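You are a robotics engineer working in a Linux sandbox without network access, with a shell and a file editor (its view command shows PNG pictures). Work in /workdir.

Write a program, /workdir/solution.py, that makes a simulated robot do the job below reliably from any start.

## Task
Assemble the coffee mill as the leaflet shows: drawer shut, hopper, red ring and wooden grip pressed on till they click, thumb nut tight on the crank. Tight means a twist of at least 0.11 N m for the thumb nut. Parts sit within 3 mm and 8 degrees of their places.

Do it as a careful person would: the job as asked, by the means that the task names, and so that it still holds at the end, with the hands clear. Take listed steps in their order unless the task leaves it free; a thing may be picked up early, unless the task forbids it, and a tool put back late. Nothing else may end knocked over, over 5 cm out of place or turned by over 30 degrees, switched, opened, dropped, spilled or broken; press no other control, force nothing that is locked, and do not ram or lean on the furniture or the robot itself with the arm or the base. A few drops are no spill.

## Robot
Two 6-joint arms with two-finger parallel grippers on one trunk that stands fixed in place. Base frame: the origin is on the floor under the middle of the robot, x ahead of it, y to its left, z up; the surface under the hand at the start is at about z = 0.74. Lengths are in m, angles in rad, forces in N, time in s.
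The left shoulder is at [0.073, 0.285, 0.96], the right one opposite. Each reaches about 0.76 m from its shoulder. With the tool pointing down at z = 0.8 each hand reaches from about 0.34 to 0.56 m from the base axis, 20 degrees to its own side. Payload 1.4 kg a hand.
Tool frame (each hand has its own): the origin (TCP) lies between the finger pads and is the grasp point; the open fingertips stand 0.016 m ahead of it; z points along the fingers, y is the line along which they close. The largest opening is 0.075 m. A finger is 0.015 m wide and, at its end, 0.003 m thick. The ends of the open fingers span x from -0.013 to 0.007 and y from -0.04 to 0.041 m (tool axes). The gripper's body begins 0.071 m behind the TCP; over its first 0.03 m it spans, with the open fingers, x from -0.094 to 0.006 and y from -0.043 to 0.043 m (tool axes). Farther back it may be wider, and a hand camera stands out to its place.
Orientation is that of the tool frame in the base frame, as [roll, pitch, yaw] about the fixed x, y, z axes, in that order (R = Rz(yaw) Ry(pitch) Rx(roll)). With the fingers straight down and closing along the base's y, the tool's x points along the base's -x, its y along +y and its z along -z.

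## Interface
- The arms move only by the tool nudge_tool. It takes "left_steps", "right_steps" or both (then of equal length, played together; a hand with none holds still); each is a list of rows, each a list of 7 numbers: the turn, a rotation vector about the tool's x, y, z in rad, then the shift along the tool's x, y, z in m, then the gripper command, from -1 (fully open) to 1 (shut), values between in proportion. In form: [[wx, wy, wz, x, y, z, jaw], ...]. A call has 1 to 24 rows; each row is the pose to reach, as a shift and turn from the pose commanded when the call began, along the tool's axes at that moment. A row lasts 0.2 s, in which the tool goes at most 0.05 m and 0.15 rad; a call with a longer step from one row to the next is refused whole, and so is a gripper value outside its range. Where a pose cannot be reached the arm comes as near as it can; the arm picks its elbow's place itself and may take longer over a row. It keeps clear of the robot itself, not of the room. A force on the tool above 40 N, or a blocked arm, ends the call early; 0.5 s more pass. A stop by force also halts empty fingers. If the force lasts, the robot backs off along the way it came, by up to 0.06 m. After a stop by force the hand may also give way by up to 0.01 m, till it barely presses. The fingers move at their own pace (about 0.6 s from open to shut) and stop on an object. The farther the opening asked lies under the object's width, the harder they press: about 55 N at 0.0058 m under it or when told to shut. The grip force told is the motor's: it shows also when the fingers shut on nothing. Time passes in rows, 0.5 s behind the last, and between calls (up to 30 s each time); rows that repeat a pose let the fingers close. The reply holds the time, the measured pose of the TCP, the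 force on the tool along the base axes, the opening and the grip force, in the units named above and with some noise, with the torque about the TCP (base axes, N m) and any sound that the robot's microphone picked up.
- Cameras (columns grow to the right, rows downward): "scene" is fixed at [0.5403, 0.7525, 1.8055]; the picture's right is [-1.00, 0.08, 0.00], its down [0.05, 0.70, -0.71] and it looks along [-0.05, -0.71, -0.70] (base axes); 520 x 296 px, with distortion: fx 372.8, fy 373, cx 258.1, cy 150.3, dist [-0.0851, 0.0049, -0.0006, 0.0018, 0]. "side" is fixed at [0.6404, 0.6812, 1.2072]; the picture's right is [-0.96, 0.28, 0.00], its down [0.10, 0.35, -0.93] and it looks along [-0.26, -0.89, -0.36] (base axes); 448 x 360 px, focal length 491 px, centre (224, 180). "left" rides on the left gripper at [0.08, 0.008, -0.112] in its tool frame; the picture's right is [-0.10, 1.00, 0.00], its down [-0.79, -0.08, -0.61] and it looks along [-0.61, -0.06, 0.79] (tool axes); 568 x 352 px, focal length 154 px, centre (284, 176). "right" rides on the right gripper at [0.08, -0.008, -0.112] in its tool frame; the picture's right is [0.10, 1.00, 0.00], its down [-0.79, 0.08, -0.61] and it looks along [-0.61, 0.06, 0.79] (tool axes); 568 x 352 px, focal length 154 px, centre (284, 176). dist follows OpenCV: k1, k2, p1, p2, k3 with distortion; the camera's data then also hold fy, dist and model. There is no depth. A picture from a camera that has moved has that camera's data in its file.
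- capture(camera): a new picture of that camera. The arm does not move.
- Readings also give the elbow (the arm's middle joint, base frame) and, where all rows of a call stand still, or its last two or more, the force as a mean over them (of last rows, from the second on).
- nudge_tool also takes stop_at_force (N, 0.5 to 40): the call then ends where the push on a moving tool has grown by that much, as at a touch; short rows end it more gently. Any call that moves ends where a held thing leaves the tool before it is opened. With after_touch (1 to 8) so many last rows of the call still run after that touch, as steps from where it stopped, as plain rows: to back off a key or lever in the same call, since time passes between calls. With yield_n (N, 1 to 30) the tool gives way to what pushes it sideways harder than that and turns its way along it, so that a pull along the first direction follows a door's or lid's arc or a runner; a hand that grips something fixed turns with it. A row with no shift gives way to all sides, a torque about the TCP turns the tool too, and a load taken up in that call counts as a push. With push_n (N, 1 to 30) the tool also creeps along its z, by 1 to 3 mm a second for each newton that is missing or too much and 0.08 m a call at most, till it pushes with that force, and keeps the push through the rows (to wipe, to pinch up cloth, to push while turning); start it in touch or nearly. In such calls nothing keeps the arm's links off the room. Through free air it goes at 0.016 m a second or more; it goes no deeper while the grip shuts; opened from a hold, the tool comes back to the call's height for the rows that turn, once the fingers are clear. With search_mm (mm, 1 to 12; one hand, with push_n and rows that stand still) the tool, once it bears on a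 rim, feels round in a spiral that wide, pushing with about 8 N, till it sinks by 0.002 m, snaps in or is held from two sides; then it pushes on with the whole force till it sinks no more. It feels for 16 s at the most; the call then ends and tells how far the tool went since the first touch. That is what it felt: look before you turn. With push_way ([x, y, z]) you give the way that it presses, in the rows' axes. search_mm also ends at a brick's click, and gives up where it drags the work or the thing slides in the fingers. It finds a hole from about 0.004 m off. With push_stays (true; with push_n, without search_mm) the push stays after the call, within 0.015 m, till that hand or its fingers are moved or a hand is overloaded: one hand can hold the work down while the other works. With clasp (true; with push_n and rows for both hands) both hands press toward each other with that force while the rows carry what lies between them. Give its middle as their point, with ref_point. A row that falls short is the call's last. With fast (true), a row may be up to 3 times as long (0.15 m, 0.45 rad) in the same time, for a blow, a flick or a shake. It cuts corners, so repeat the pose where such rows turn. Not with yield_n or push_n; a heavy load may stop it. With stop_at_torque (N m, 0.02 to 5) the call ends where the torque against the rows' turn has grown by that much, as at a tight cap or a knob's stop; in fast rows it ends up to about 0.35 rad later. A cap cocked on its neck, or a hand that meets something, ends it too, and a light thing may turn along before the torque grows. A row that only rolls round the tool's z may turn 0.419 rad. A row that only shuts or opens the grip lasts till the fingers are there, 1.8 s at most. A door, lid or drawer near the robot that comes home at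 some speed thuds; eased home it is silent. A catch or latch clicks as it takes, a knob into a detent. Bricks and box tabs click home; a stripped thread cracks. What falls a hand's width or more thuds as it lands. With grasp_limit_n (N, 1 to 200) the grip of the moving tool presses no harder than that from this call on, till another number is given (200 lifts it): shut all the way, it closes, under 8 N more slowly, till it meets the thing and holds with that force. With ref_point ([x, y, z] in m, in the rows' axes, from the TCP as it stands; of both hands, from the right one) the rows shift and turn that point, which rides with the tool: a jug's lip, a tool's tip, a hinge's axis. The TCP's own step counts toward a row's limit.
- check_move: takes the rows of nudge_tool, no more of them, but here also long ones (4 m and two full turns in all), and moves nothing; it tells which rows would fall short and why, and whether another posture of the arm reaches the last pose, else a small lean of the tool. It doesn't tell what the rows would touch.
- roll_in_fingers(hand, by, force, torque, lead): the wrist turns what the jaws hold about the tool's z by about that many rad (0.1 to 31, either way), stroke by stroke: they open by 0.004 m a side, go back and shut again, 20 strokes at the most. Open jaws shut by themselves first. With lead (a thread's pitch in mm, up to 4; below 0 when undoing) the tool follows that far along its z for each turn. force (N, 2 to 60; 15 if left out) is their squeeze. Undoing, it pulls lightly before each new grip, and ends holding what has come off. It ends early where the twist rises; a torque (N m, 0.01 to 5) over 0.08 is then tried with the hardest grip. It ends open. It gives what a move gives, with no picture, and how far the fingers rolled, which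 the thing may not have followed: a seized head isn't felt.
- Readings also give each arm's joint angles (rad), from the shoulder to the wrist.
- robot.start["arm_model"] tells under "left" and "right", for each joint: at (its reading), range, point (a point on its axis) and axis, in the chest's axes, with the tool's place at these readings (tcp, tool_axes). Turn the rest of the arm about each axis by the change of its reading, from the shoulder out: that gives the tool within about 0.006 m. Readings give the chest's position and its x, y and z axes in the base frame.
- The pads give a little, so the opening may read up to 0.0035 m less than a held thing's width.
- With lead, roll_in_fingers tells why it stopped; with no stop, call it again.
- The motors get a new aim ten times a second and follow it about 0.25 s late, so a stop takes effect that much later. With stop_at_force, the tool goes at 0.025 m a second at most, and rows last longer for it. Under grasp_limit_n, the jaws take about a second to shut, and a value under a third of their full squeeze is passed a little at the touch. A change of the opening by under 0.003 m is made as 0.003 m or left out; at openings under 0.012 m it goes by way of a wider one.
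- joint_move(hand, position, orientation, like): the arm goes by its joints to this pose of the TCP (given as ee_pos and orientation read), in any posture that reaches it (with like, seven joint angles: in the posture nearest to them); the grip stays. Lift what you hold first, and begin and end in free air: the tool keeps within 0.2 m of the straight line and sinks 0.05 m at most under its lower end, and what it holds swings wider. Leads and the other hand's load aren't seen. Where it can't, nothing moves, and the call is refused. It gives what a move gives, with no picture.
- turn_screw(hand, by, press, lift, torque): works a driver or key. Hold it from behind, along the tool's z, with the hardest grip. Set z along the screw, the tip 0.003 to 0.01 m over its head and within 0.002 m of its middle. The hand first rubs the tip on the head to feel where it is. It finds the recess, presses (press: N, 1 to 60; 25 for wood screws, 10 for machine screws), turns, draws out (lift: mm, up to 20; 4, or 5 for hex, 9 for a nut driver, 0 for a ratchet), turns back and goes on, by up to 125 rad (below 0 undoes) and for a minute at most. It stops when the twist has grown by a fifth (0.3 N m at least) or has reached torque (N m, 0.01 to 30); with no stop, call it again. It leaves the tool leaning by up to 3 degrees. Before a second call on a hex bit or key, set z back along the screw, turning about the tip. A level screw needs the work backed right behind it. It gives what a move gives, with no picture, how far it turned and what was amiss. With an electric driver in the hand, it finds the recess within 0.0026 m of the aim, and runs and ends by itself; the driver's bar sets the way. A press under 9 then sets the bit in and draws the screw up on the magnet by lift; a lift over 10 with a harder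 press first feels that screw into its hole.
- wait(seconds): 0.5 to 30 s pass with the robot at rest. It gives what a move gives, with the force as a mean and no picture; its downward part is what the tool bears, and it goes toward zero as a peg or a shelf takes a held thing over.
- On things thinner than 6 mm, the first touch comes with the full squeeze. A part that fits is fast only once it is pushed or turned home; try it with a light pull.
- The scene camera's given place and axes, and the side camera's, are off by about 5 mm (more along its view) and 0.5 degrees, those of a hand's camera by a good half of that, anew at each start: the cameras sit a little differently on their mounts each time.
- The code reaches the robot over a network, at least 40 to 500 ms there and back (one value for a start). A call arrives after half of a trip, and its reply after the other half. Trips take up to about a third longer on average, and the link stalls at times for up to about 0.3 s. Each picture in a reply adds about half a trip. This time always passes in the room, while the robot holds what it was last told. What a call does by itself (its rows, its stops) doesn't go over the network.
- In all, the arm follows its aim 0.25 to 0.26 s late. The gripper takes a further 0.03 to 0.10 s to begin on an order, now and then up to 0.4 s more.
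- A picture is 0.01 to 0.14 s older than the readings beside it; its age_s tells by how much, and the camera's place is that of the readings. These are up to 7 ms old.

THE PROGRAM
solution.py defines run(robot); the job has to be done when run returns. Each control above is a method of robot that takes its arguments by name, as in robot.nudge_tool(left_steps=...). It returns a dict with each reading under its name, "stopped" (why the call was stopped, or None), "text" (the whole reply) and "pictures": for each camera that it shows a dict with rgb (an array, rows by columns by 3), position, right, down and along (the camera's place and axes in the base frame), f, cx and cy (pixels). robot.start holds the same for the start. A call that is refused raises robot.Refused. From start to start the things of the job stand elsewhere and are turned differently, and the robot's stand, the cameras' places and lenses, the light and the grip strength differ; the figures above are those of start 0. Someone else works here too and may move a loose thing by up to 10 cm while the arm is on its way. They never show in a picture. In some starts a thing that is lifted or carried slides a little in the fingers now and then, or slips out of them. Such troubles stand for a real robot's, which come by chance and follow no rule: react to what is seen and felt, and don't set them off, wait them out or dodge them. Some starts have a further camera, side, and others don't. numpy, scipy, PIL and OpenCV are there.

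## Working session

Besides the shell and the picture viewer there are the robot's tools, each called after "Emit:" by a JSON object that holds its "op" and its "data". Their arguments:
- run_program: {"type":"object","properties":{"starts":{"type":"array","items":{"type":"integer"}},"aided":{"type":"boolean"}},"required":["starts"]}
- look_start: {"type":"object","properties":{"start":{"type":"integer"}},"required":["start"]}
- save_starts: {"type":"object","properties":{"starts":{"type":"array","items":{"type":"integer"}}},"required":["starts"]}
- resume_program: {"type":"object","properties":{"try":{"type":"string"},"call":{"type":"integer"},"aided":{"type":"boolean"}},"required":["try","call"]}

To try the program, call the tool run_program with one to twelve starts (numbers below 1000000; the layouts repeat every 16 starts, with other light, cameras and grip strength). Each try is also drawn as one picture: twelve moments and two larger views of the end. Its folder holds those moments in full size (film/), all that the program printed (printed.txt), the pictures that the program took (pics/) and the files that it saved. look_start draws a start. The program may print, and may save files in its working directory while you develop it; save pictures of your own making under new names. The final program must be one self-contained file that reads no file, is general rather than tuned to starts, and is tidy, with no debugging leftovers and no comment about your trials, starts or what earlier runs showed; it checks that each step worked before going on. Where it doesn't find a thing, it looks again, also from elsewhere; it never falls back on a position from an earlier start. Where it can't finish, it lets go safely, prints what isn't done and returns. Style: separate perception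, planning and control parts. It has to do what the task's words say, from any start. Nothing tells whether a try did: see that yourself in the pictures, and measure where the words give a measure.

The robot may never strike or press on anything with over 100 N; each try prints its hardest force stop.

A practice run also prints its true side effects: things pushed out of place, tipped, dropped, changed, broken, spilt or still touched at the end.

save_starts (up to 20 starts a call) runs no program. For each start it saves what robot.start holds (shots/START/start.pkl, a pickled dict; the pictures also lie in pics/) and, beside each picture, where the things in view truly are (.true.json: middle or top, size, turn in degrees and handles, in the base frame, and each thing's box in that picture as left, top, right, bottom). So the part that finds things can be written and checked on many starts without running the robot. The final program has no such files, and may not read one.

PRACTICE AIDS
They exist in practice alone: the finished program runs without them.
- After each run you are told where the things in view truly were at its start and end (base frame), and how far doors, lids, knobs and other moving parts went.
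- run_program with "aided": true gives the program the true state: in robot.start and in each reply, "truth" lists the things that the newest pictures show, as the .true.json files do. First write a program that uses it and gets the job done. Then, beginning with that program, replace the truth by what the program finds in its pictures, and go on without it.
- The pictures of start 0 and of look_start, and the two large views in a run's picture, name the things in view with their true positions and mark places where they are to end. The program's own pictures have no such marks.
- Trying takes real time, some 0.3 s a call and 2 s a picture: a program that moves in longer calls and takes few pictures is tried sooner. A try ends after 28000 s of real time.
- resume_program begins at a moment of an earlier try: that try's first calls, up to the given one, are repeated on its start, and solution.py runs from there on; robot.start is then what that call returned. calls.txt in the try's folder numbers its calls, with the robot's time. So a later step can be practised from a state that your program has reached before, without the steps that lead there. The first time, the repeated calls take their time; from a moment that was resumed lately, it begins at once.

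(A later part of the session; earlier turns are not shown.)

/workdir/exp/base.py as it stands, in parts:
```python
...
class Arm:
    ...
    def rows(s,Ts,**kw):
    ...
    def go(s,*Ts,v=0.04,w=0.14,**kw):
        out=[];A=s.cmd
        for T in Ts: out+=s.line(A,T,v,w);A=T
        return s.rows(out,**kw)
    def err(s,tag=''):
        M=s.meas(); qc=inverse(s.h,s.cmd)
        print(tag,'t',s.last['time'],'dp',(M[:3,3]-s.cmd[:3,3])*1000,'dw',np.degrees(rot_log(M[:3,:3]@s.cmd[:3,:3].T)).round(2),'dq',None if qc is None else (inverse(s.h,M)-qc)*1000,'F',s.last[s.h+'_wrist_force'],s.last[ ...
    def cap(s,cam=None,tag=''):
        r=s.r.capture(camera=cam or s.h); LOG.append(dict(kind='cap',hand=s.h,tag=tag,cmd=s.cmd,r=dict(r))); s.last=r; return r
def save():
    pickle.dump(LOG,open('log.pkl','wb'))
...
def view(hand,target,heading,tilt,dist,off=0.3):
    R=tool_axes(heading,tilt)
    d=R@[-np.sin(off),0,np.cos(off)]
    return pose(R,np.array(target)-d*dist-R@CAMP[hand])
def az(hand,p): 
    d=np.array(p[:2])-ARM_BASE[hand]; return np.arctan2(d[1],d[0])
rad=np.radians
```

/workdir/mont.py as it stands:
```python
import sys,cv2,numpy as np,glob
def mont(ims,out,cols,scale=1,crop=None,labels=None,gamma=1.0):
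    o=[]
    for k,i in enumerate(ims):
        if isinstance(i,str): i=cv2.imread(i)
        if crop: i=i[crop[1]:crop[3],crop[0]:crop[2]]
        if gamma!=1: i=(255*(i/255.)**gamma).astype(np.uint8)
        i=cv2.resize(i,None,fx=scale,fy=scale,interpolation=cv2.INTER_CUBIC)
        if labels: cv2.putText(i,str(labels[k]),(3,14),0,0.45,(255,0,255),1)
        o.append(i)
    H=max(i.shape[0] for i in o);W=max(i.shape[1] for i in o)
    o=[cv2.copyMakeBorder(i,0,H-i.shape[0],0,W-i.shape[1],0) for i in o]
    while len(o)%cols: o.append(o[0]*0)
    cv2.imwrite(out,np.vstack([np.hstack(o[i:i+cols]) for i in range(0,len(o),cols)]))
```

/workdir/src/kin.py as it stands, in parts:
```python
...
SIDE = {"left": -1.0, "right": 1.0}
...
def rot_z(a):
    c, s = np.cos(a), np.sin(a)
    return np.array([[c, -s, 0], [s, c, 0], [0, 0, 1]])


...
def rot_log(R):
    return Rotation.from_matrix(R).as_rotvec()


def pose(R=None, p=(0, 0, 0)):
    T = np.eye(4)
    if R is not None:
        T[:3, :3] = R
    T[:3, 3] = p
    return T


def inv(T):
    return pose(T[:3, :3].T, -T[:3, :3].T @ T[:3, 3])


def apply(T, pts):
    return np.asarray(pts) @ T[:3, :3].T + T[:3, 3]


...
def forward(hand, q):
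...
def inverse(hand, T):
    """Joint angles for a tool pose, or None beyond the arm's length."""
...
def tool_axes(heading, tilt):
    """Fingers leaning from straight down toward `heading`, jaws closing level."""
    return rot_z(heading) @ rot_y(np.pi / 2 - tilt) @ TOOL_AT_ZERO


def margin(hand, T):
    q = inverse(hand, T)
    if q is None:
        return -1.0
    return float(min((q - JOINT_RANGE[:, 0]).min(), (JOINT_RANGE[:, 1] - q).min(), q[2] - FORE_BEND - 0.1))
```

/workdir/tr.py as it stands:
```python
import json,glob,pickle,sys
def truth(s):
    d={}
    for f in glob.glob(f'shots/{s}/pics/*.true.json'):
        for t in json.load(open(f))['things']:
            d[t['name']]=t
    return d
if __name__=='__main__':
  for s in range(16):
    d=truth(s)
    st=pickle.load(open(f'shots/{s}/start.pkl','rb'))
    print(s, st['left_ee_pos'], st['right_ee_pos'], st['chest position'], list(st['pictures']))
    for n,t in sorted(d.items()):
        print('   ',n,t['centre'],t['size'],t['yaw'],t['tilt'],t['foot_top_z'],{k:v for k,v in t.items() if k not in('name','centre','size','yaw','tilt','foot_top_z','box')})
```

View /workdir/v/a.png

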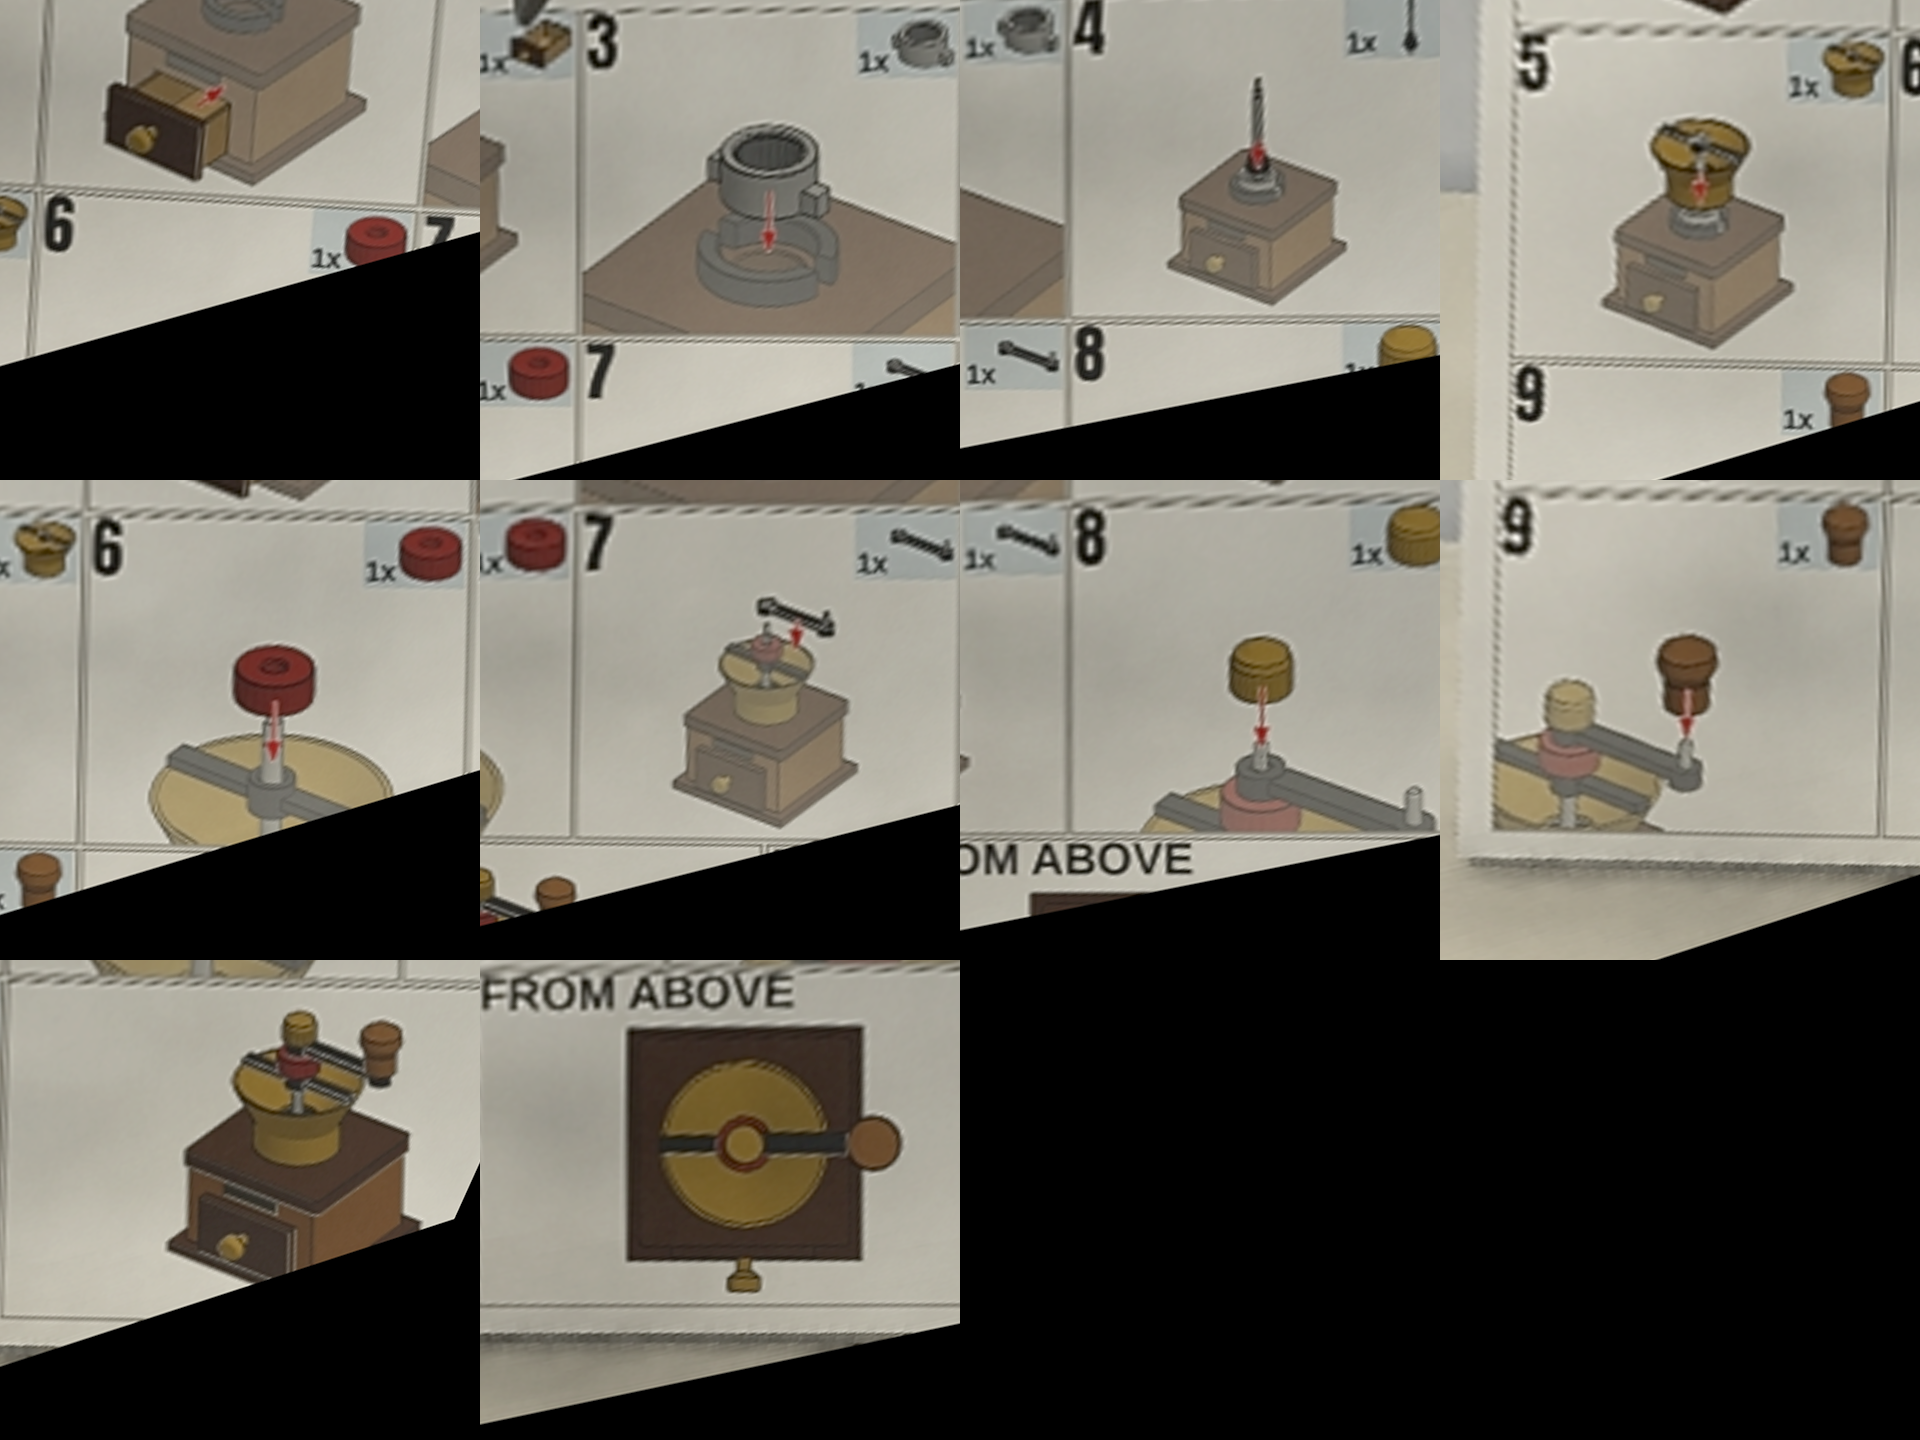

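```bash
cd /workdir; python3 - <<'E'
from tr import truth
import pprint
T={s:{n:(t['centre'],t['size'],t['yaw']) for n,t in truth(s).items()} for s in range(16)}
open('exp/layouts.py','w').write('LAY='+repr(T)+'''
def layout(robot):
    b=[t for t in robot.start['truth'] if t['name']=='mill box'][0]
    return min(LAY,key=lambda s:np.linalg.norm(np.array(LAY[s]['mill box'][0])-b['centre']))
''')
E
cat > mk.sh <<'E'
cat src/kin.py exp/base.py exp/layouts.py exp/$1.py > solution.py
E
cat > exp/e2.py <<'E'
HP=np.array([[x,y,z] for y in(-.04,.04) for x,z in[(0,.016),(0,-.03),(0,-.07),(-.03,-.03),(-.09,-.07)]]+[[.08,0,-.112],[.095,0,-.125],[.04,0,-.12],[-.044,0,-.1]])
def clear(T,lay):
    P=apply(T,HP); m=P[:,2].min()-.74
    for n,(c,s,y) in lay.items():
        if n=='leaflet': continue
        Q=np.abs((P-c)@rot_z(rad(y)))-np.array(s)/2
        m=min(m,np.linalg.norm(np.maximum(Q,0),axis=1).min())
    return m
TODO={9:['bean hopper','grind ring','wooden grip','grounds drawer'],10:['ring burr','crank','burr shaft'],12:['mill box'],5:['thumb nut','burr shaft']}
def plan(k):
    lay=LAY[k]; out=[]
    for n in TODO[k]:
        c,s,y=lay[n]; h='left' if c[1]>0 else 'right'
        tgs=[np.array(c)+[0,0,s[2]/2*f] for f in ([0.8,-0.7] if n=='burr shaft' else [0.9,0] if n=='mill box' else [0.3])]
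        for tg in tgs:
          for dh,tilt in [(0,0),(-50,30),(0,35),(50,30),(-30,55),(30,55)]:
            for dist in np.arange(0.05 if max(s[:2])<.06 else 0.09,0.3,0.005):
                T=view(h,tg,az(h,c)+rad(dh),rad(tilt),dist,0.15 if max(s[:2])<.06 else 0.3)
                if clear(T,lay)>.02 and margin(h,T)>0.02:
                    out.append((n,h,T,dist)); break
    return out
def run(robot):
    k=layout(robot); A={h:Arm(robot,h) for h in SIDE}
    for n,h,T,dist in plan(k):
        a=A[h]
        U=a.cmd.copy();U[2,3]=.93;V=T.copy();V[2,3]=.93
        a.go(U,V,T,T,v=.03); a.err(n); a.cap(tag=n)
    save()
E
sh mk.sh e2; python3 -c "
exec(open('solution.py').read())
for k in TODO: print([(n[:9],round(float(d),3)) for n,h,T,d in plan(k)])"
```

```text
[('bean hopp', 0.17), ('bean hopp', 0.165), ('bean hopp', 0.17), ('bean hopp', 0.09), ('bean hopp', 0.165), ('grind rin', 0.15), ('grind rin', 0.105), ('grind rin', 0.1), ('grind rin', 0.105), ('grind rin', 0.05), ('grind rin', 0.05), ('wooden gr', 0.13), ('wooden gr', 0.09), ('wooden gr', 0.08), ('wooden gr', 0.09), ('wooden gr', 0.055), ('wooden gr', 0.05), ('grounds d', 0.175), ('grounds d', 0.16), ('grounds d', 0.155), ('grounds d', 0.16), ('grounds d', 0.145), ('grounds d', 0.145)]
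[('ring burr', 0.14), ('ring burr', 0.1), ('ring burr', 0.095), ('ring burr', 0.1), ('ring burr', 0.05), ('ring burr', 0.05), ('crank', 0.165), ('crank', 0.14), ('crank', 0.105), ('crank', 0.115), ('crank', 0.09), ('crank', 0.11), ('burr shaf', 0.06), ('burr shaf', 0.05), ('burr shaf', 0.145), ('burr shaf', 0.05), ('burr shaf', 0.05), ('burr shaf', 0.14), ('burr shaf', 0.095), ('burr shaf', 0.105), ('burr shaf', 0.115), ('burr shaf', 0.055)]
[('mill box', 0.145), ('mill box', 0.14), ('mill box', 0.145), ('mill box', 0.11), ('mill box', 0.11), ('mill box', 0.205), ('mill box', 0.21), ('mill box', 0.205), ('mill box', 0.25), ('mill box', 0.245)]
[('thumb nut', 0.14), ('thumb nut', 0.105), ('thumb nut', 0.095), ('thumb nut', 0.105), ('thumb nut', 0.05), ('thumb nut', 0.095), ('burr shaf', 0.05), ('burr shaf', 0.05), ('burr shaf', 0.05), ('burr shaf', 0.05), ('burr shaf', 0.05), ('burr shaf', 0.15), ('burr shaf', 0.095), ('burr shaf', 0.105), ('burr shaf', 0.18), ('burr shaf', 0.06)]
```

Emit:
{"op": "run_program", "data": {"starts": [9,10,12,5], "aided": true}}

```text
start 9: the program ran to its end; ended at 49 s after 46 calls; force stops 0; side effects: none; picture: runs/004_start9/film.png
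truly, at the start (base frame, m): mill box middle [0.539, 0.009, 0.788], turned 121.0 degrees; grounds drawer middle [0.502, 0.298, 0.762], turned -49.0 degrees; ring burr middle [0.671, 0.034, 0.75], turned 177.0 degrees; burr shaft middle [0.522, 0.175, 0.807], turned -59.0 degrees; crank middle [0.585, -0.373, 0.752], turned -86.0 degrees; bean hopper middle [0.515, -0.228, 0.77], turned -59.0 degrees; grind ring middle [0.348, -0.022, 0.747], turned -157.0 degrees; thumb nut middle [0.537, -0.352, 0.749], turned 48.0 degrees; wooden grip middle [0.334, -0.178, 0.758], turned -51.0 degrees; shaft block middle [0.522, 0.175, 0.751], turned -59.0 degrees
truly, at the end (base frame, m): mill box middle [0.539, 0.009, 0.788], turned 121.0 degrees; grounds drawer middle [0.502, 0.298, 0.762], turned -49.0 degrees; ring burr middle [0.671, 0.034, 0.75], turned 177.0 degrees; burr shaft middle [0.522, 0.175, 0.807], turned -59.0 degrees; crank middle [0.585, -0.373, 0.752], turned -86.0 degrees; bean hopper middle [0.515, -0.228, 0.77], turned -59.0 degrees; grind ring middle [0.348, -0.022, 0.747], turned -157.0 degrees; thumb nut middle [0.537, -0.352, 0.749], turned 48.0 degrees; wooden grip middle [0.334, -0.178, 0.758], turned -51.0 degrees; shaft block middle [0.522, 0.175, 0.751], turned -59.0 degrees
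 2020.4141  -458.4931  -359.232 ] F [-4.1, -5.0, -1.8] [0.14, -0.11, -0.04]
grind ring t 32.4 dp [ 30.6783 -52.7523 164.4722] dw [-41.84  25.51 -28.34] dq [   -7.9953   268.0124 -1550.2556  2057.5538   421.805    315.2461] F [1.6, 1.0, 1.2] [0.09, -0.08, -0.03]
wooden grip t 33.6 dp [ 11.6184 163.2532 159.1598] dw [ 4.17 -5.66 19.57] dq [  313.8315   237.0844 -1102.0303   742.9947    -6.5764   -27.7998] F [2.8, 1.5, 0.8] [0.06, -0.06, 0.06]
wooden grip t 34.8 dp [ -4.9499 216.0171 161.6525] dw [-3.57 25.08 68.73] dq [  375.9042   527.028  -1648.6863  1384.784   -384.9409  -768.5541] F [3.5, 2.1, 1.0] [0.05, -0.04, -0.01]
wooden grip t 35.9 dp [ -4.4038 155.044  162.9197] dw [-15.94  24.31  19.38] dq [  309.13     540.8402 -1762.1475  1726.0767   -21.1179   -29.9223] F [1.0, 1.2, -0.1] [0.1, -0.04, 0.0]
wooden grip t 37.0 dp [ 49.0341 123.8332 161.6525] dw [-20.55  12.79 -29.76] dq [  258.19     560.1741 -1704.6722  1422.2357   358.9653   715.4453] F [0.0, 1.4, -0.3] [0.1, -0.13, 0.04]
wooden grip t 38.1 dp [-27.5216 193.879  150.8486] dw [-16.14  47.39  46.62] dq [  271.0126   517.7846 -1963.1497  2204.7219  -472.9667  -373.5477] F [1.0, 0.3, -0.4] [0.08, -0.06, 0.01]
wooden grip t 39.2 dp [ 13.0994 112.4812 154.3722] dw [-36.56  32.    -9.67] dq [  342.2511   512.4463 -1990.9171  2254.179    426.3105   316.0448] F [0.0, -0.6, -0.9] [0.06, -0.09, -0.04]
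grounds drawer t 42.7 dp [-12.3475  20.7279 107.0661] dw [ 0.41 -6.3   0.08] dq [ -39.2044 -248.9054   33.0902  105.6719    5.097   -38.1352] F [-6.8, 0.1, -2.0] [0.01, -0.33, -0.03]
grounds drawer t 43.8 dp [ 19.6967  23.6943 112.0112] dw [10.49 21.38 49.48] dq [   32.7419   320.7278 -1048.2038   939.0551   415.9662   836.341 ] F [2.8, 0.4, 0.7] [-0.03, -0.28, -0.03]
grounds drawer t 44.9 dp [  9.7189  20.433  112.8842] dw [ 0.47 28.52  0.19] dq [  -44.0721   416.2162 -1275.9827  1357.4134    -7.7245   -39.2872] F [-3.9, -1.3, -2.7] [-0.04, -0.32, -0.02]
grounds drawer t 46.0 dp [  5.2853  11.3362 109.8112] dw [ -9.95  22.47 -49.09] dq [-102.1407  279.9819 -969.4521  904.6431 -415.182  -904.3636] F [5.4, 1.0, 0.0] [0.02, -0.23, 0.01]
grounds drawer t 47.1 dp [ 20.2931  19.0989 114.9054] dw [13.33 47.64 28.39] dq [  118.3081   454.8547 -1587.7859  1870.2712   534.4597   400.5229] F [-3.9, 0.5, -2.5] [0.02, -0.29, -0.01]
grounds drawer t 48.2 dp [ 14.7951  19.254  117.9054] dw [-11.99  47.21 -28.02] dq [ -199.8018   429.9592 -1551.4098  1831.4118  -551.7808  -474.1662] F [2.4, 0.8, 0.0] [0.03, -0.26, -0.02]

start 10: the program ran to its end; ended at 45 s after 44 calls; force stops 0; side effects: none; picture: runs/004_start10/film.png
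truly, at the start (base frame, m): mill box middle [0.56, -0.125, 0.788], turned -154.0 degrees; grounds drawer middle [0.548, 0.047, 0.762], turned -102.0 degrees; ring burr middle [0.454, 0.274, 0.75], turned 26.0 degrees; burr shaft middle [0.571, 0.18, 0.807], turned -56.0 degrees; crank middle [0.321, -0.292, 0.752], turned -64.0 degrees; bean hopper middle [0.367, -0.149, 0.77], turned -149.0 degrees; grind ring middle [0.427, -0.292, 0.747], turned -83.0 degrees; thumb nut middle [0.493, -0.253, 0.749], turned 135.0 degrees; wooden grip middle [0.598, -0.326, 0.758], turned 41.0 degrees; shaft block middle [0.571, 0.18, 0.751], turned -56.0 degrees
truly, at the end (base frame, m): mill box middle [0.56, -0.125, 0.788], turned -154.0 degrees; grounds drawer middle [0.548, 0.047, 0.762], turned -102.0 degrees; ring burr middle [0.454, 0.274, 0.75], turned 26.0 degrees; burr shaft middle [0.571, 0.18, 0.807], turned -56.0 degrees; crank middle [0.321, -0.292, 0.752], turned -64.0 degrees; bean hopper middle [0.367, -0.149, 0.77], turned -149.0 degrees; grind ring middle [0.427, -0.292, 0.747], turned -83.0 degrees; thumb nut middle [0.493, -0.253, 0.749], turned 135.0 degrees; wooden grip middle [0.598, -0.326, 0.758], turned 41.0 degrees; shaft block middle [0.571, 0.18, 0.751], turned -56.0 degrees; leaflet middle [0.801, -0.227, 0.873], turned -91.0 degrees
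 F [0.4, 0.3, 1.1] [0.01, 0.07, 0.0]
crank t 20.5 dp [2.948  0.3694 4.4874] dw [-0.06 -0.53 -0.23] dq [  2.7213 -14.3836  -6.9162  12.3116   5.1833   4.5299] F [0.7, 0.4, 2.7] [0.03, 0.06, -0.04]
crank t 25.2 dp [ 0.8538 -0.6886  5.0425] dw [-0.28 -0.58 -0.12] dq [  0.8215 -23.686    1.4463  12.053    5.896    0.8648] F [-0.2, -0.5, 1.2] [-0.02, 0.05, 0.0]
crank t 30.6 dp [3.7539 0.9345 3.879 ] dw [ 0.23 -0.45  0.56] dq [ -4.4103 -15.3359  -6.2485   8.4345 -12.0487  -8.9976] F [0.0, -0.3, 2.6] [-0.02, 0.03, 0.04]
crank t 35.2 dp [ 3.5325 -0.1195  2.6613] dw [-0.02 -0.49 -0.15] dq [ 2.5706 -7.0738 -7.1105  3.1262  3.4293  4.7737] F [-0.5, 0.4, 2.4] [-0.03, 0.04, -0.01]
burr shaft t 36.2 dp [-103.2484  146.4329   92.8999] dw [15.57 23.1  58.77] dq [-177.1154 -343.8331  259.2265  407.326   377.4036  794.6913] F [-4.3, -0.2, -1.5] [-0.02, -0.11, 0.01]
burr shaft t 37.1 dp [-160.5427   93.874    92.2469] dw [ 4.61 31.03  9.64] dq [-123.4933 -297.1421  117.7524  726.4329   -2.5754   51.0197] F [1.9, -0.5, 0.4] [-0.01, -0.07, 0.02]
burr shaft t 38.1 dp [-103.5861   49.9503   24.4655] dw [ -7.76  26.21 -39.43] dq [-133.9325 -226.4987  307.8425  208.4777 -396.5046 -764.6135] F [1.2, -0.1, 0.1] [0.03, -0.07, 0.03]
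burr shaft t 39.0 dp [-133.7879  133.5072   57.1722] dw [21.11 48.64 37.06] dq [-103.9139  108.6247 -684.7871 1414.1007  431.1395  385.5387] F [-3.7, 0.8, -1.3] [-0.01, -0.14, -0.01]
burr shaft t 40.0 dp [-162.6024   45.1473   57.3722] dw [ -5.99  51.81 -18.75] dq [-140.0864   71.8438 -617.2946 1373.3948 -441.1929 -279.4569] F [-2.0, -0.8, -1.3] [-0.02, -0.1, 0.05]
burr shaft t 40.9 dp [-80.9598 101.983  121.5734] dw [15.34 23.46 58.77] dq [-109.7294  -86.7864 -352.4019  738.3987  396.1831  864.4305] F [1.4, -0.7, 0.0] [0.03, -0.04, 0.03]
burr shaft t 41.8 dp [-131.1348   87.0802  152.5561] dw [ 4.51 31.22  9.66] dq [-125.5809 -143.0281 -427.0623 1119.9957   -5.2538   50.0948] F [-1.9, 0.5, -1.4] [0.02, -0.11, 0.03]
burr shaft t 42.8 dp [-123.0701   35.2088  150.3288] dw [ -7.8   26.02 -39.34] dq [ -98.8706 -274.2666 -104.8974  680.0575 -384.9771 -726.9551] F [1.3, 0.2, -0.3] [0.01, -0.05, 0.01]
burr shaft t 43.7 dp [-88.4593  93.8425 125.2652] dw [20.45 47.78 37.16] dq [  -41.8888   150.8926 -1067.9972  1716.9852   477.6801   430.6838] F [-4.6, 0.6, -2.7] [-0.04, -0.13, 0.02]
burr shaft t 44.6 dp [-155.1148   46.4405  152.2486] dw [ -6.08  50.76 -18.79] dq [-146.3722  -80.3372 -743.2767 1631.9807 -446.8024 -282.4538] F [2.8, -0.8, -0.3] [0.0, -0.05, 0.0]

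start 12: the program ran to its end; ended at 35 s after 20 calls; force stops 0; side effects: none; picture: runs/004_start12/film.png
truly, at the start (base frame, m): mill box middle [0.53, -0.34, 0.788], turned -60.0 degrees; grounds drawer middle [0.63, 0.026, 0.762], turned 85.0 degrees; ring burr middle [0.509, 0.126, 0.75], turned -28.0 degrees; burr shaft middle [0.621, 0.165, 0.807], turned -88.0 degrees; crank middle [0.325, -0.099, 0.752], turned 2.0 degrees; bean hopper middle [0.491, -0.039, 0.77], turned 78.0 degrees; grind ring middle [0.459, -0.16, 0.747], turned 145.0 degrees; thumb nut middle [0.616, -0.162, 0.749], turned 66.0 degrees; wooden grip middle [0.713, -0.134, 0.758], turned -159.0 degrees
truly, at the end (base frame, m): mill box middle [0.459, -0.403, 0.788], turned -59.0 degrees; grounds drawer middle [0.63, 0.026, 0.762], turned 85.0 degrees; ring burr middle [0.509, 0.126, 0.75], turned -28.0 degrees; burr shaft middle [0.621, 0.165, 0.807], turned -88.0 degrees; crank middle [0.325, -0.099, 0.752], turned 2.0 degrees; bean hopper middle [0.491, -0.039, 0.77], turned 78.0 degrees; grind ring middle [0.459, -0.16, 0.747], turned 145.0 degrees; thumb nut middle [0.616, -0.162, 0.749], turned 66.0 degrees; wooden grip middle [0.713, -0.134, 0.758], turned -159.0 degrees
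mill box t 3.6 dp [1.8744 2.6609 7.6549] dw [ 0.34 -0.82  0.85] dq [  2.6574 -15.9628  -1.5396  -0.6937 -10.1405 -10.0926] F [2.2, -0.2, 1.7] [0.01, 0.04, 0.05]
mill box t 6.7 dp [1.4227 1.3543 9.7302] dw [-0.01 -0.98 -0.27] dq [  3.6852 -19.7784  -2.8865   5.5986   4.1741   7.4036] F [0.0, 0.2, 1.1] [-0.03, 0.06, -0.01]
mill box t 9.7 dp [1.7301 0.0532 8.1549] dw [-0.41 -0.69 -0.11] dq [  2.7757 -13.0945  -9.5845   8.8739   6.9189   2.7721] F [0.6, 0.0, 0.4] [-0.02, 0.06, -0.03]
mill box t 13.8 dp [ 2.8294 -0.2551  7.0613] dw [-0.01 -0.62  0.55] dq [ -2.7514 -11.0771  -7.0327   2.5843  -9.0587  -9.6239] F [1.3, 0.1, 1.3] [-0.02, 0.09, 0.02]
mill box t 17.4 dp [2.4103 0.8814 6.9613] dw [ 0.06 -0.55 -0.21] dq [  3.1706 -11.0972  -7.9343   6.436    3.6448   7.1587] F [0.9, 0.4, 1.3] [0.04, 0.01, -0.04]
mill box t 21.5 dp [ 1.506  -0.135   8.1798] dw [ 0.54 -0.81  0.22] dq [ -4.0063 -16.8732  -4.5744   4.6748 -10.645   -5.2666] F [1.5, -0.3, 2.2] [0.01, 0.05, -0.01]
mill box t 24.6 dp [3.526  1.2646 7.6158] dw [-0.16 -0.91 -0.38] dq [  5.7234 -10.4998 -11.7818   6.3365   8.5668   9.0473] F [0.4, 0.4, 1.4] [0.0, 0.01, -0.02]
mill box t 27.6 dp [2.0802 0.1505 7.0798] dw [-0.25 -0.7  -0.11] dq [  2.205 -11.955  -8.072   5.687   3.152   3.732] F [-0.1, 0.3, 0.3] [0.01, 0.04, -0.01]
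mill box t 31.6 dp [1.9944 0.0514 4.7378] dw [ 0.24 -0.03  0.36] dq [ -4.6375 -10.3676 -10.9892  15.1277 -10.2198  -7.1224] F [0.9, -0.4, 2.3] [0.0, 0.03, 0.03]
mill box t 35.3 dp [ 1.8687 -0.7244  4.4672] dw [-0.23 -0.56 -0.24] dq [  1.209  -10.4032  -2.9075  -0.3304   3.665    5.1465] F [-0.1, -0.4, 1.9] [0.01, 0.06, 0.01]

start 5: the program ran to its end; ended at 69 s after 32 calls; force stops 0; side effects: none; picture: runs/004_start5/film.png
truly, at the start (base frame, m): mill box middle [0.532, 0.043, 0.788], turned -91.0 degrees; grounds drawer middle [0.517, 0.198, 0.762], turned -86.0 degrees; ring burr middle [0.33, -0.008, 0.75], turned 116.0 degrees; burr shaft middle [0.527, 0.306, 0.807], turned -102.0 degrees; crank middle [0.523, -0.221, 0.752], turned 78.0 degrees; bean hopper middle [0.628, -0.089, 0.77], turned 97.0 degrees; grind ring middle [0.642, 0.105, 0.747], turned 147.0 degrees; thumb nut middle [0.38, -0.208, 0.749], turned -2.0 degrees; wooden grip middle [0.415, -0.097, 0.758], turned 103.0 degrees; shaft block middle [0.527, 0.306, 0.751], turned -102.0 degrees
truly, at the end (base frame, m): mill box middle [0.532, 0.043, 0.788], turned -91.0 degrees; grounds drawer middle [0.517, 0.198, 0.762], turned -86.0 degrees; ring burr middle [0.33, -0.008, 0.75], turned 116.0 degrees; burr shaft middle [0.527, 0.306, 0.807], turned -102.0 degrees; crank middle [0.523, -0.221, 0.752], turned 78.0 degrees; bean hopper middle [0.628, -0.089, 0.77], turned 97.0 degrees; grind ring middle [0.642, 0.105, 0.747], turned 147.0 degrees; thumb nut middle [0.38, -0.208, 0.749], turned -2.0 degrees; wooden grip middle [0.415, -0.097, 0.758], turned 103.0 degrees; shaft block middle [0.527, 0.306, 0.751], turned -102.0 degrees; leaflet middle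 [0.811, -0.044, 0.873], turned -88.0 degrees
 1.5] [-0.01, 0.02, -0.01]
thumb nut t 8.5 dp [1.9456 2.1601 6.4788] dw [ 0.34 -0.61  0.03] dq [  3.0495 -17.3084  -4.0006  10.9615  -1.8813   3.7901] F [-0.2, 0.1, 1.6] [0.01, 0.05, -0.04]
thumb nut t 13.2 dp [ 3.4467 -1.0456  5.0061] dw [-0.29 -0.8  -0.54] dq [ -0.0459 -11.3106  -4.0706   3.5196  12.756    2.5285] F [0.3, 0.5, 1.0] [-0.03, 0.0, -0.03]
thumb nut t 17.9 dp [ 2.3329 -1.48    7.2788] dw [-0.36 -0.58 -0.62] dq [ -0.8567 -22.1617  -3.7543  16.1089  12.215    6.2738] F [0.0, -0.1, 0.7] [0.0, 0.02, -0.04]
thumb nut t 23.4 dp [2.5646 0.9354 5.8222] dw [ 0.17 -0.22  0.37] dq [ -2.316  -18.1373  -5.9436  17.2814  -7.727   -4.938 ] F [0.6, -1.3, 1.2] [-0.02, 0.03, 0.0]
thumb nut t 28.0 dp [ 2.0857 -1.5747  4.0097] dw [-0.11 -0.29 -0.52] dq [ -2.6864 -15.7573  -2.5282  12.8083   6.6777   2.1207] F [-0.2, 0.2, 1.3] [-0.02, 0.05, -0.04]
burr shaft t 32.3 dp [ 2.2597 -0.3838  8.0158] dw [ 0.29 -0.64  0.35] dq [  2.8172 -10.3624 -11.6184   9.0555   8.8599   6.3094] F [1.3, 0.7, 0.2] [0.02, 0.0, 0.02]
burr shaft t 36.0 dp [ 3.1098 -3.5249  9.8469] dw [-0.25 -0.87 -0.54] dq [  4.4423 -10.4939 -14.9615  10.2445  -6.4579  -1.6086] F [0.6, -0.9, 0.4] [0.0, 0.06, 0.02]
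burr shaft t 39.7 dp [ 2.556  -3.1865 10.4158] dw [-0.18 -0.53 -0.41] dq [  4.9357  -8.8625 -23.8649  23.4811  -4.4346  -0.7328] F [0.4, 0.1, 0.1] [-0.04, 0.06, 0.0]
burr shaft t 44.0 dp [2.0124 2.5661 5.4722] dw [-0.04 -0.44  0.56] dq [-3.7761 -7.1972 -6.5707  4.0845  4.1575  4.7895] F [-0.1, -0.5, 0.8] [0.02, 0.06, 0.03]
burr shaft t 47.2 dp [2.5059 1.1232 9.3722] dw [-0.28 -0.84 -0.22] dq [ -4.6689 -13.9486  -9.1018   7.4182  -9.423   -1.9979] F [-0.3, 0.5, 1.5] [-0.02, 0.05, 0.0]
burr shaft t 51.5 dp [2.5676 3.1492 6.3576] dw [ 0.62 -0.75  0.63] dq [ -2.2578 -12.7664  -3.1214   0.639   12.8544   4.9143] F [0.0, 0.4, 0.1] [0.01, 0.05, -0.01]
burr shaft t 55.6 dp [3.2369 1.5737 9.0561] dw [ 0.03 -0.92 -0.34] dq [ -3.9407 -15.9952  -3.8414   3.6474  -5.3514  -8.4151] F [0.6, -1.1, 1.3] [0.03, 0.06, 0.0]
burr shaft t 59.9 dp [ 2.87   -2.723   7.9288] dw [-0.4  -0.61 -0.64] dq [  2.6035 -13.3726  -7.2274   7.9086  -9.8003  -5.9005] F [-0.6, 0.2, 0.6] [-0.05, 0.01, -0.03]
burr shaft t 64.6 dp [2.5893 0.2479 7.7582] dw [ 0.13 -0.21  0.38] dq [  2.8368 -16.7439 -13.7364  23.3298   8.0263   6.0266] F [0.5, -0.7, 1.5] [-0.01, 0.08, 0.03]
burr shaft t 68.6 dp [4.8044 0.8008 7.925 ] dw [-0.09 -0.53 -0.43] dq [ -4.0732  -9.552  -15.5546  12.7967  -9.8063  -7.0892] F [-0.2, 0.3, 0.6] [-0.02, 0.07, -0.05]
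```

```bash
cd /workdir; grep -h STOPPED runs/004_start*/printed.txt | cut -c1-400 | sort | uniq -c; grep -n -m2 -B1 -A1 STOPPED runs/004_start9/printed.txt | cut -c1-250;  grep -n -m2 -B1 -A1 STOPPED runs/004_start10/printed.txt | cut -c1-250
python3 -c "
from mont import *
import pickle
def ims(run,tag): return [l['r']['pictures'][l['hand']]['rgb'][::-1,::-1,::-1].copy() for l in pickle.load(open(f'runs/{run}/log.pkl','rb')) if l['kind']=='cap' and l['tag']==tag]
mont(ims('004_start5','burr shaft')+ims('004_start5','thumb nut')[3:5]+ims('004_start12','mill box')[:9]+ims('004_start10','ring burr')[3:]+ims('004_start10','crank')[3:],'v/a.png',3,crop=(0,130,568,352))
for l in pickle.load(open(f'runs/004_start9/log.pkl','rb')):
    if l['r']['stopped']: print(l['r']['text'][:500]); break
"
```

```text
(no output)
```

View /workdir/v/a.png

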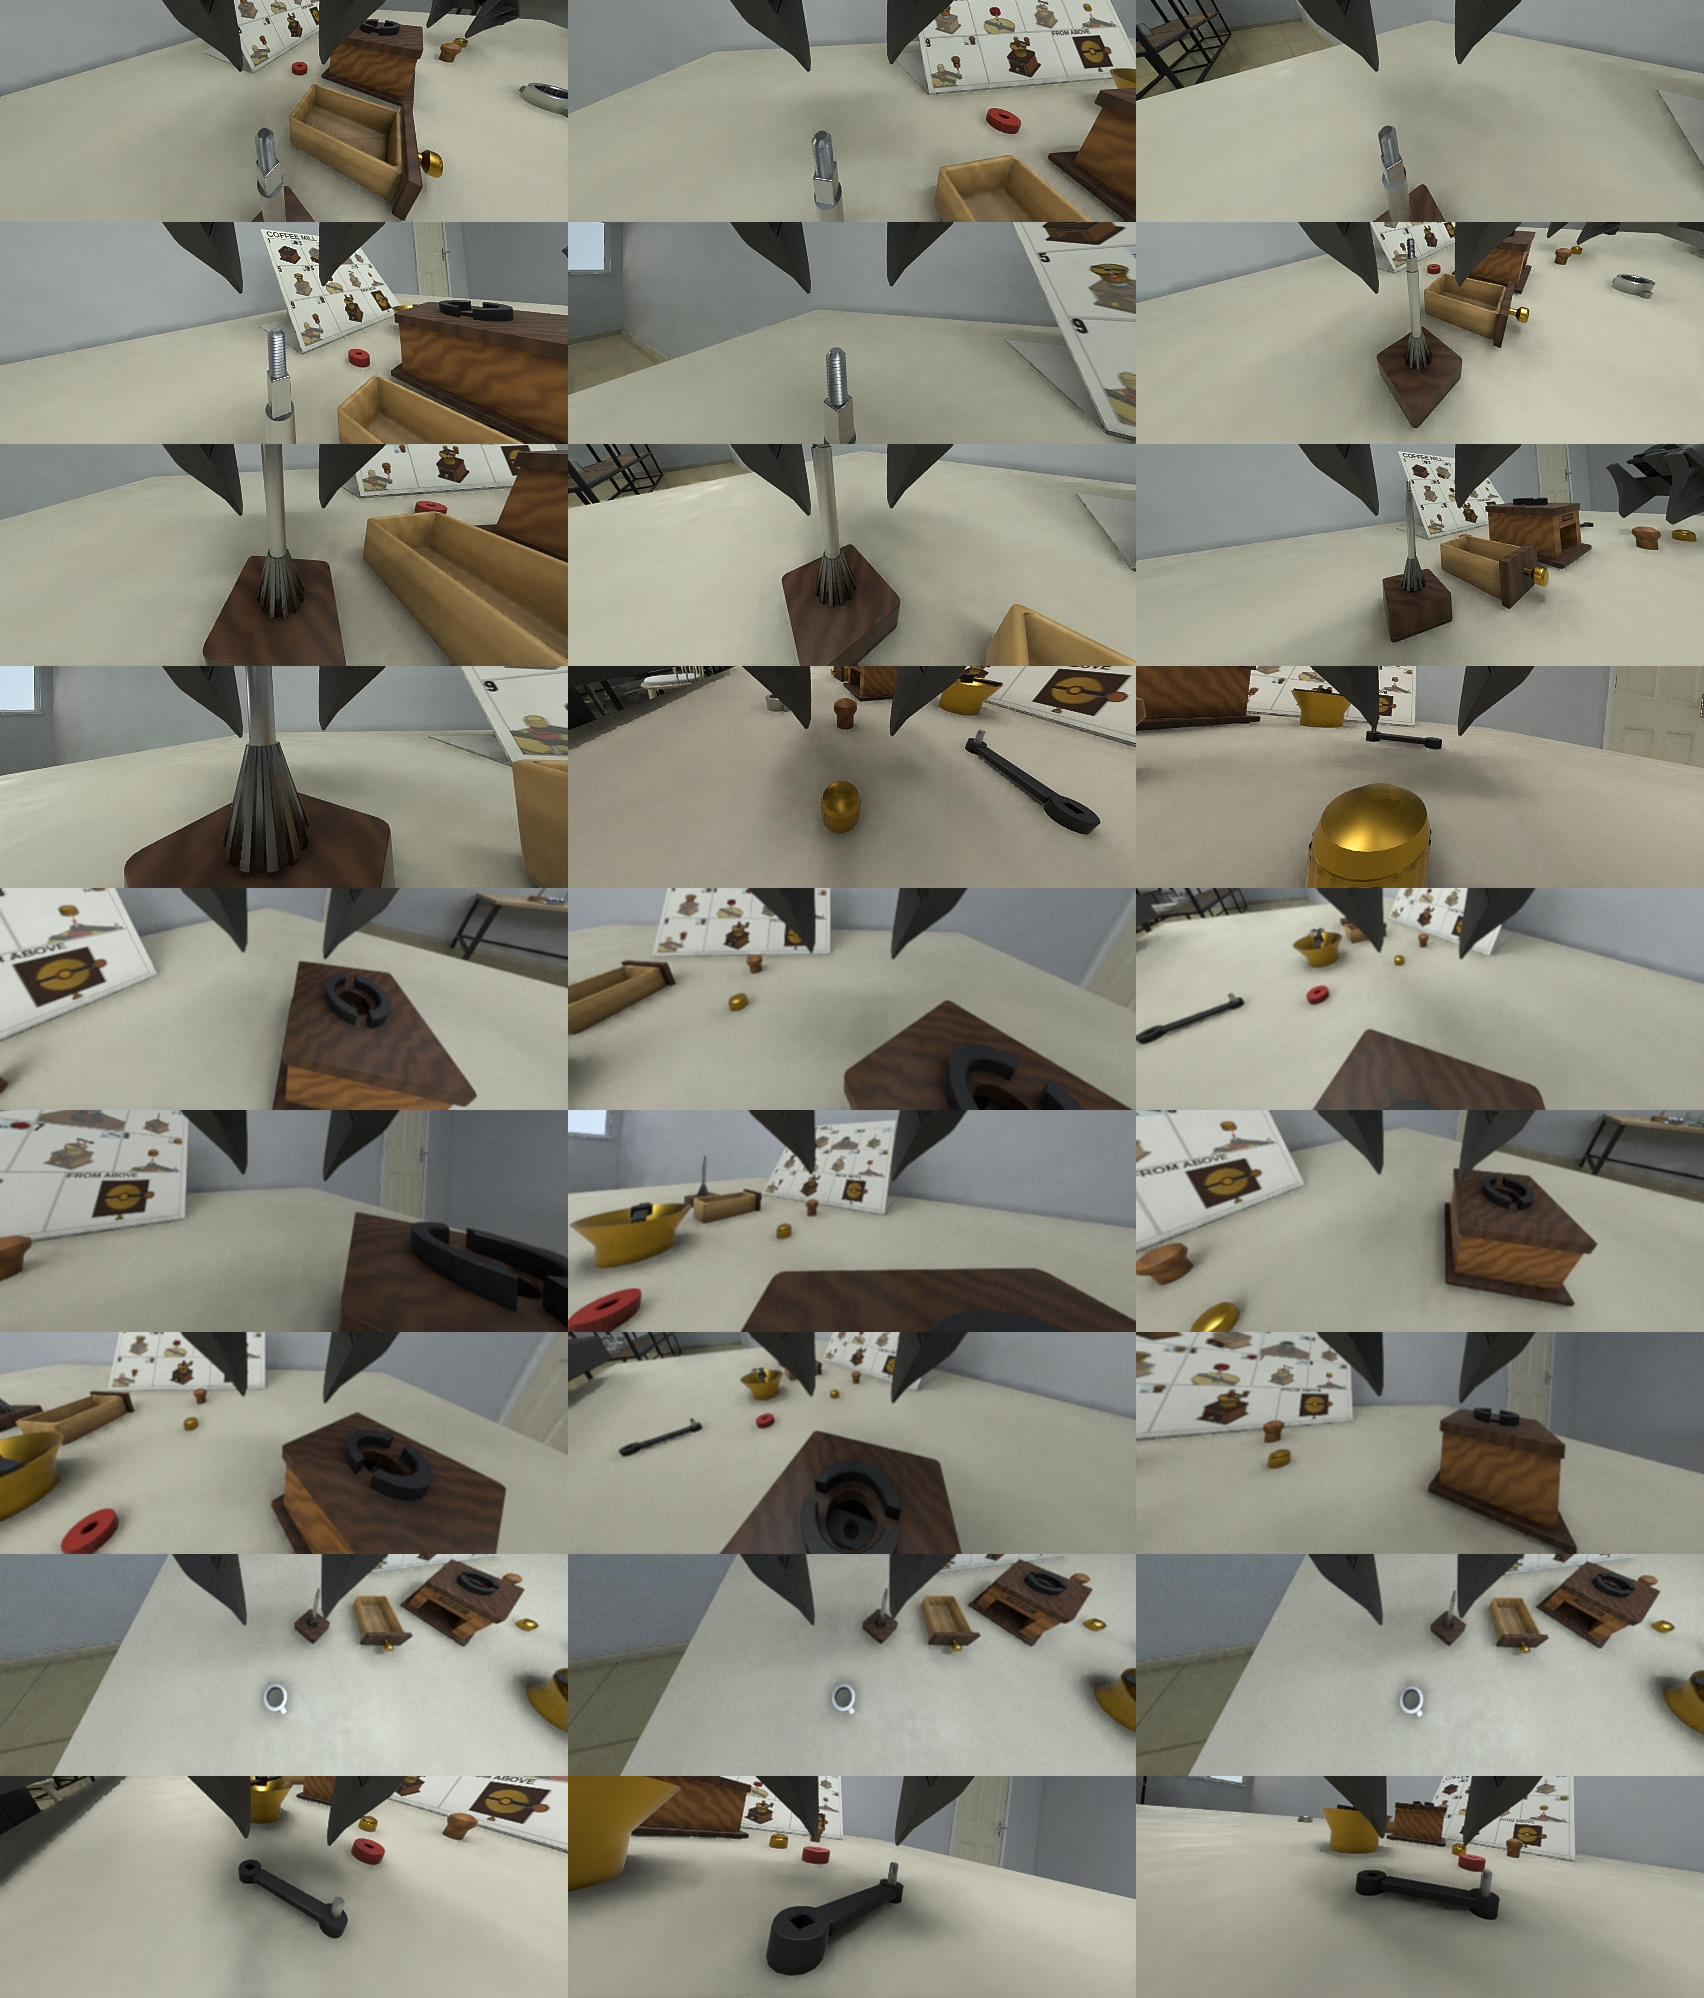

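```bash
cd /workdir; python3 -c "
exec(open('src/kin.py').read())
import pickle
np.set_printoptions(precision=3,suppress=True)
for run in ['004_start9','004_start10']:
  n=0
  for l in pickle.load(open(f'runs/{run}/log.pkl','rb')):
    r=l['r'];h=l['hand']
    if l['kind']=='nudge':
        e=np.linalg.norm(l['cmd'][:3,3]-r[h+'_ee_pos'])
        ex=[x for x in r['text'].split('\n') if not x.startswith(('left_','right_','chest','time')) and 'allow a turn' not in x]
        if e>.03 or ex: n+=1;print(r['time'],h,round(e,3),r[h+'_ee_pos'],r[h+'_joint angles'],ex,r['stopped'])
        if n>3: break
"
```

```text
26.9 right 0.144 [0.3915, 0.0122, 0.9285] [0.754, 0.96, 0.0, 0.611, 1.496, 1.566, -0.012] ['right hand out of reach, approached as far as the arm can: row 14 (row 14: joint 4 at its end (1 is at the shoulder); short by 0.015 m and 0.052 rad)'] None
28.0 right 0.165 [0.3946, 0.0149, 0.9343] [0.754, 0.958, 0.0, 0.588, 1.496, 1.566, -0.012] ['right hand out of reach, approached as far as the arm can: row 1 (row 1: joint 4 at its end (1 is at the shoulder); short by 0.025 m and 0.0 rad)'] None
29.1 right 0.161 [0.3959, 0.0159, 0.9359] [0.754, 0.958, 0.0, 0.581, 1.494, 1.566, -0.012] ['right hand out of reach, approached as far as the arm can: row 1 (row 1: joint 4 at its end (1 is at the shoulder); short by 0.025 m and 0.0 rad)'] None
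30.2 right 0.171 [0.3946, 0.0146, 0.9331] [0.754, 0.96, 0.0, 0.588, 1.496, 1.566, -0.012] ['right hand out of reach, approached as far as the arm can: row 1 (row 1: joint 4 at its end (1 is at the shoulder); short by 0.024 m and 0.0 rad)'] None
3.5 left 0.155 [0.4937, 0.2444, 0.9325] [0.124, 0.906, 0.0, 0.7, 1.51, 1.58, 0.068] ['left hand out of reach, approached as far as the arm can: row 14 (row 14: joint 4 at its end (1 is at the shoulder); short by 0.025 m and 0.0 rad)'] None
4.4 left 0.165 [0.4968, 0.2442, 0.9367] [0.124, 0.906, 0.0, 0.682, 1.51, 1.58, 0.068] ['left hand out of reach, approached as far as the arm can: row 1 (row 1: joint 4 at its end (1 is at the shoulder); short by 0.022 m and 0.0 rad)'] None
5.3 left 0.162 [0.4965, 0.2447, 0.9359] [0.124, 0.906, 0.0, 0.684, 1.508, 1.581, 0.063] ['left hand out of reach, approached as far as the arm can: row 1 (row 1: joint 4 at its end (1 is at the shoulder); short by 0.024 m and 0.0 rad)'] None
6.3 left 0.176 [0.496, 0.2443, 0.9357] [0.124, 0.906, 0.0, 0.686, 1.51, 1.581, 0.063] ['left hand out of reach, approached as far as the arm can: row 1 (row 1: joint 4 at its end (1 is at the shoulder); short by 0.024 m and 0.0 rad)'] None
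```

```bash
cd /workdir; cat >> exp/base.py <<'E'
def jpath(a,q1,v=0.045,w=0.14):
    q0=inverse(a.h,a.cmd)
    n=1
    while True:
        Ts=[forward(a.h,q0+(q1-q0)*i/n) for i in range(n+1)]
        ok=all(np.linalg.norm((inv(A)@B)[:3,3])<v and np.linalg.norm(rot_log((inv(A)@B)[:3,:3]))<w for A,B in zip(Ts,Ts[1:]))
        if ok: return Ts[1:]
        n+=1
def jgo(a,T,hold=0,**k):
    return a.rows(jpath(a,inverse(a.h,T),**k)+[T]*hold)
E
cat > exp/e3.py <<'E'
def run(robot):
    a=Arm(robot,'right')
    p=[.42,-0.12,.92]
    T=pose(tool_axes(az('right',p),rad(25)),p)
    jgo(a,T,2); q=inverse('right',T)
    for d in list(range(0,40,3))+list(range(39,-40,-3))+list(range(-39,1,3)):
        a.rows([forward('right',q+d*1e-3)])
    for i in range(3): a.rows([a.cmd]*10)
    for d in [30,0,-30,0,100,0,-100,0]:
        jgo(a,forward('right',q+d*1e-3)); a.rows([a.cmd])
    save()
E
sh mk.sh e3
```

```text
(no output)
```

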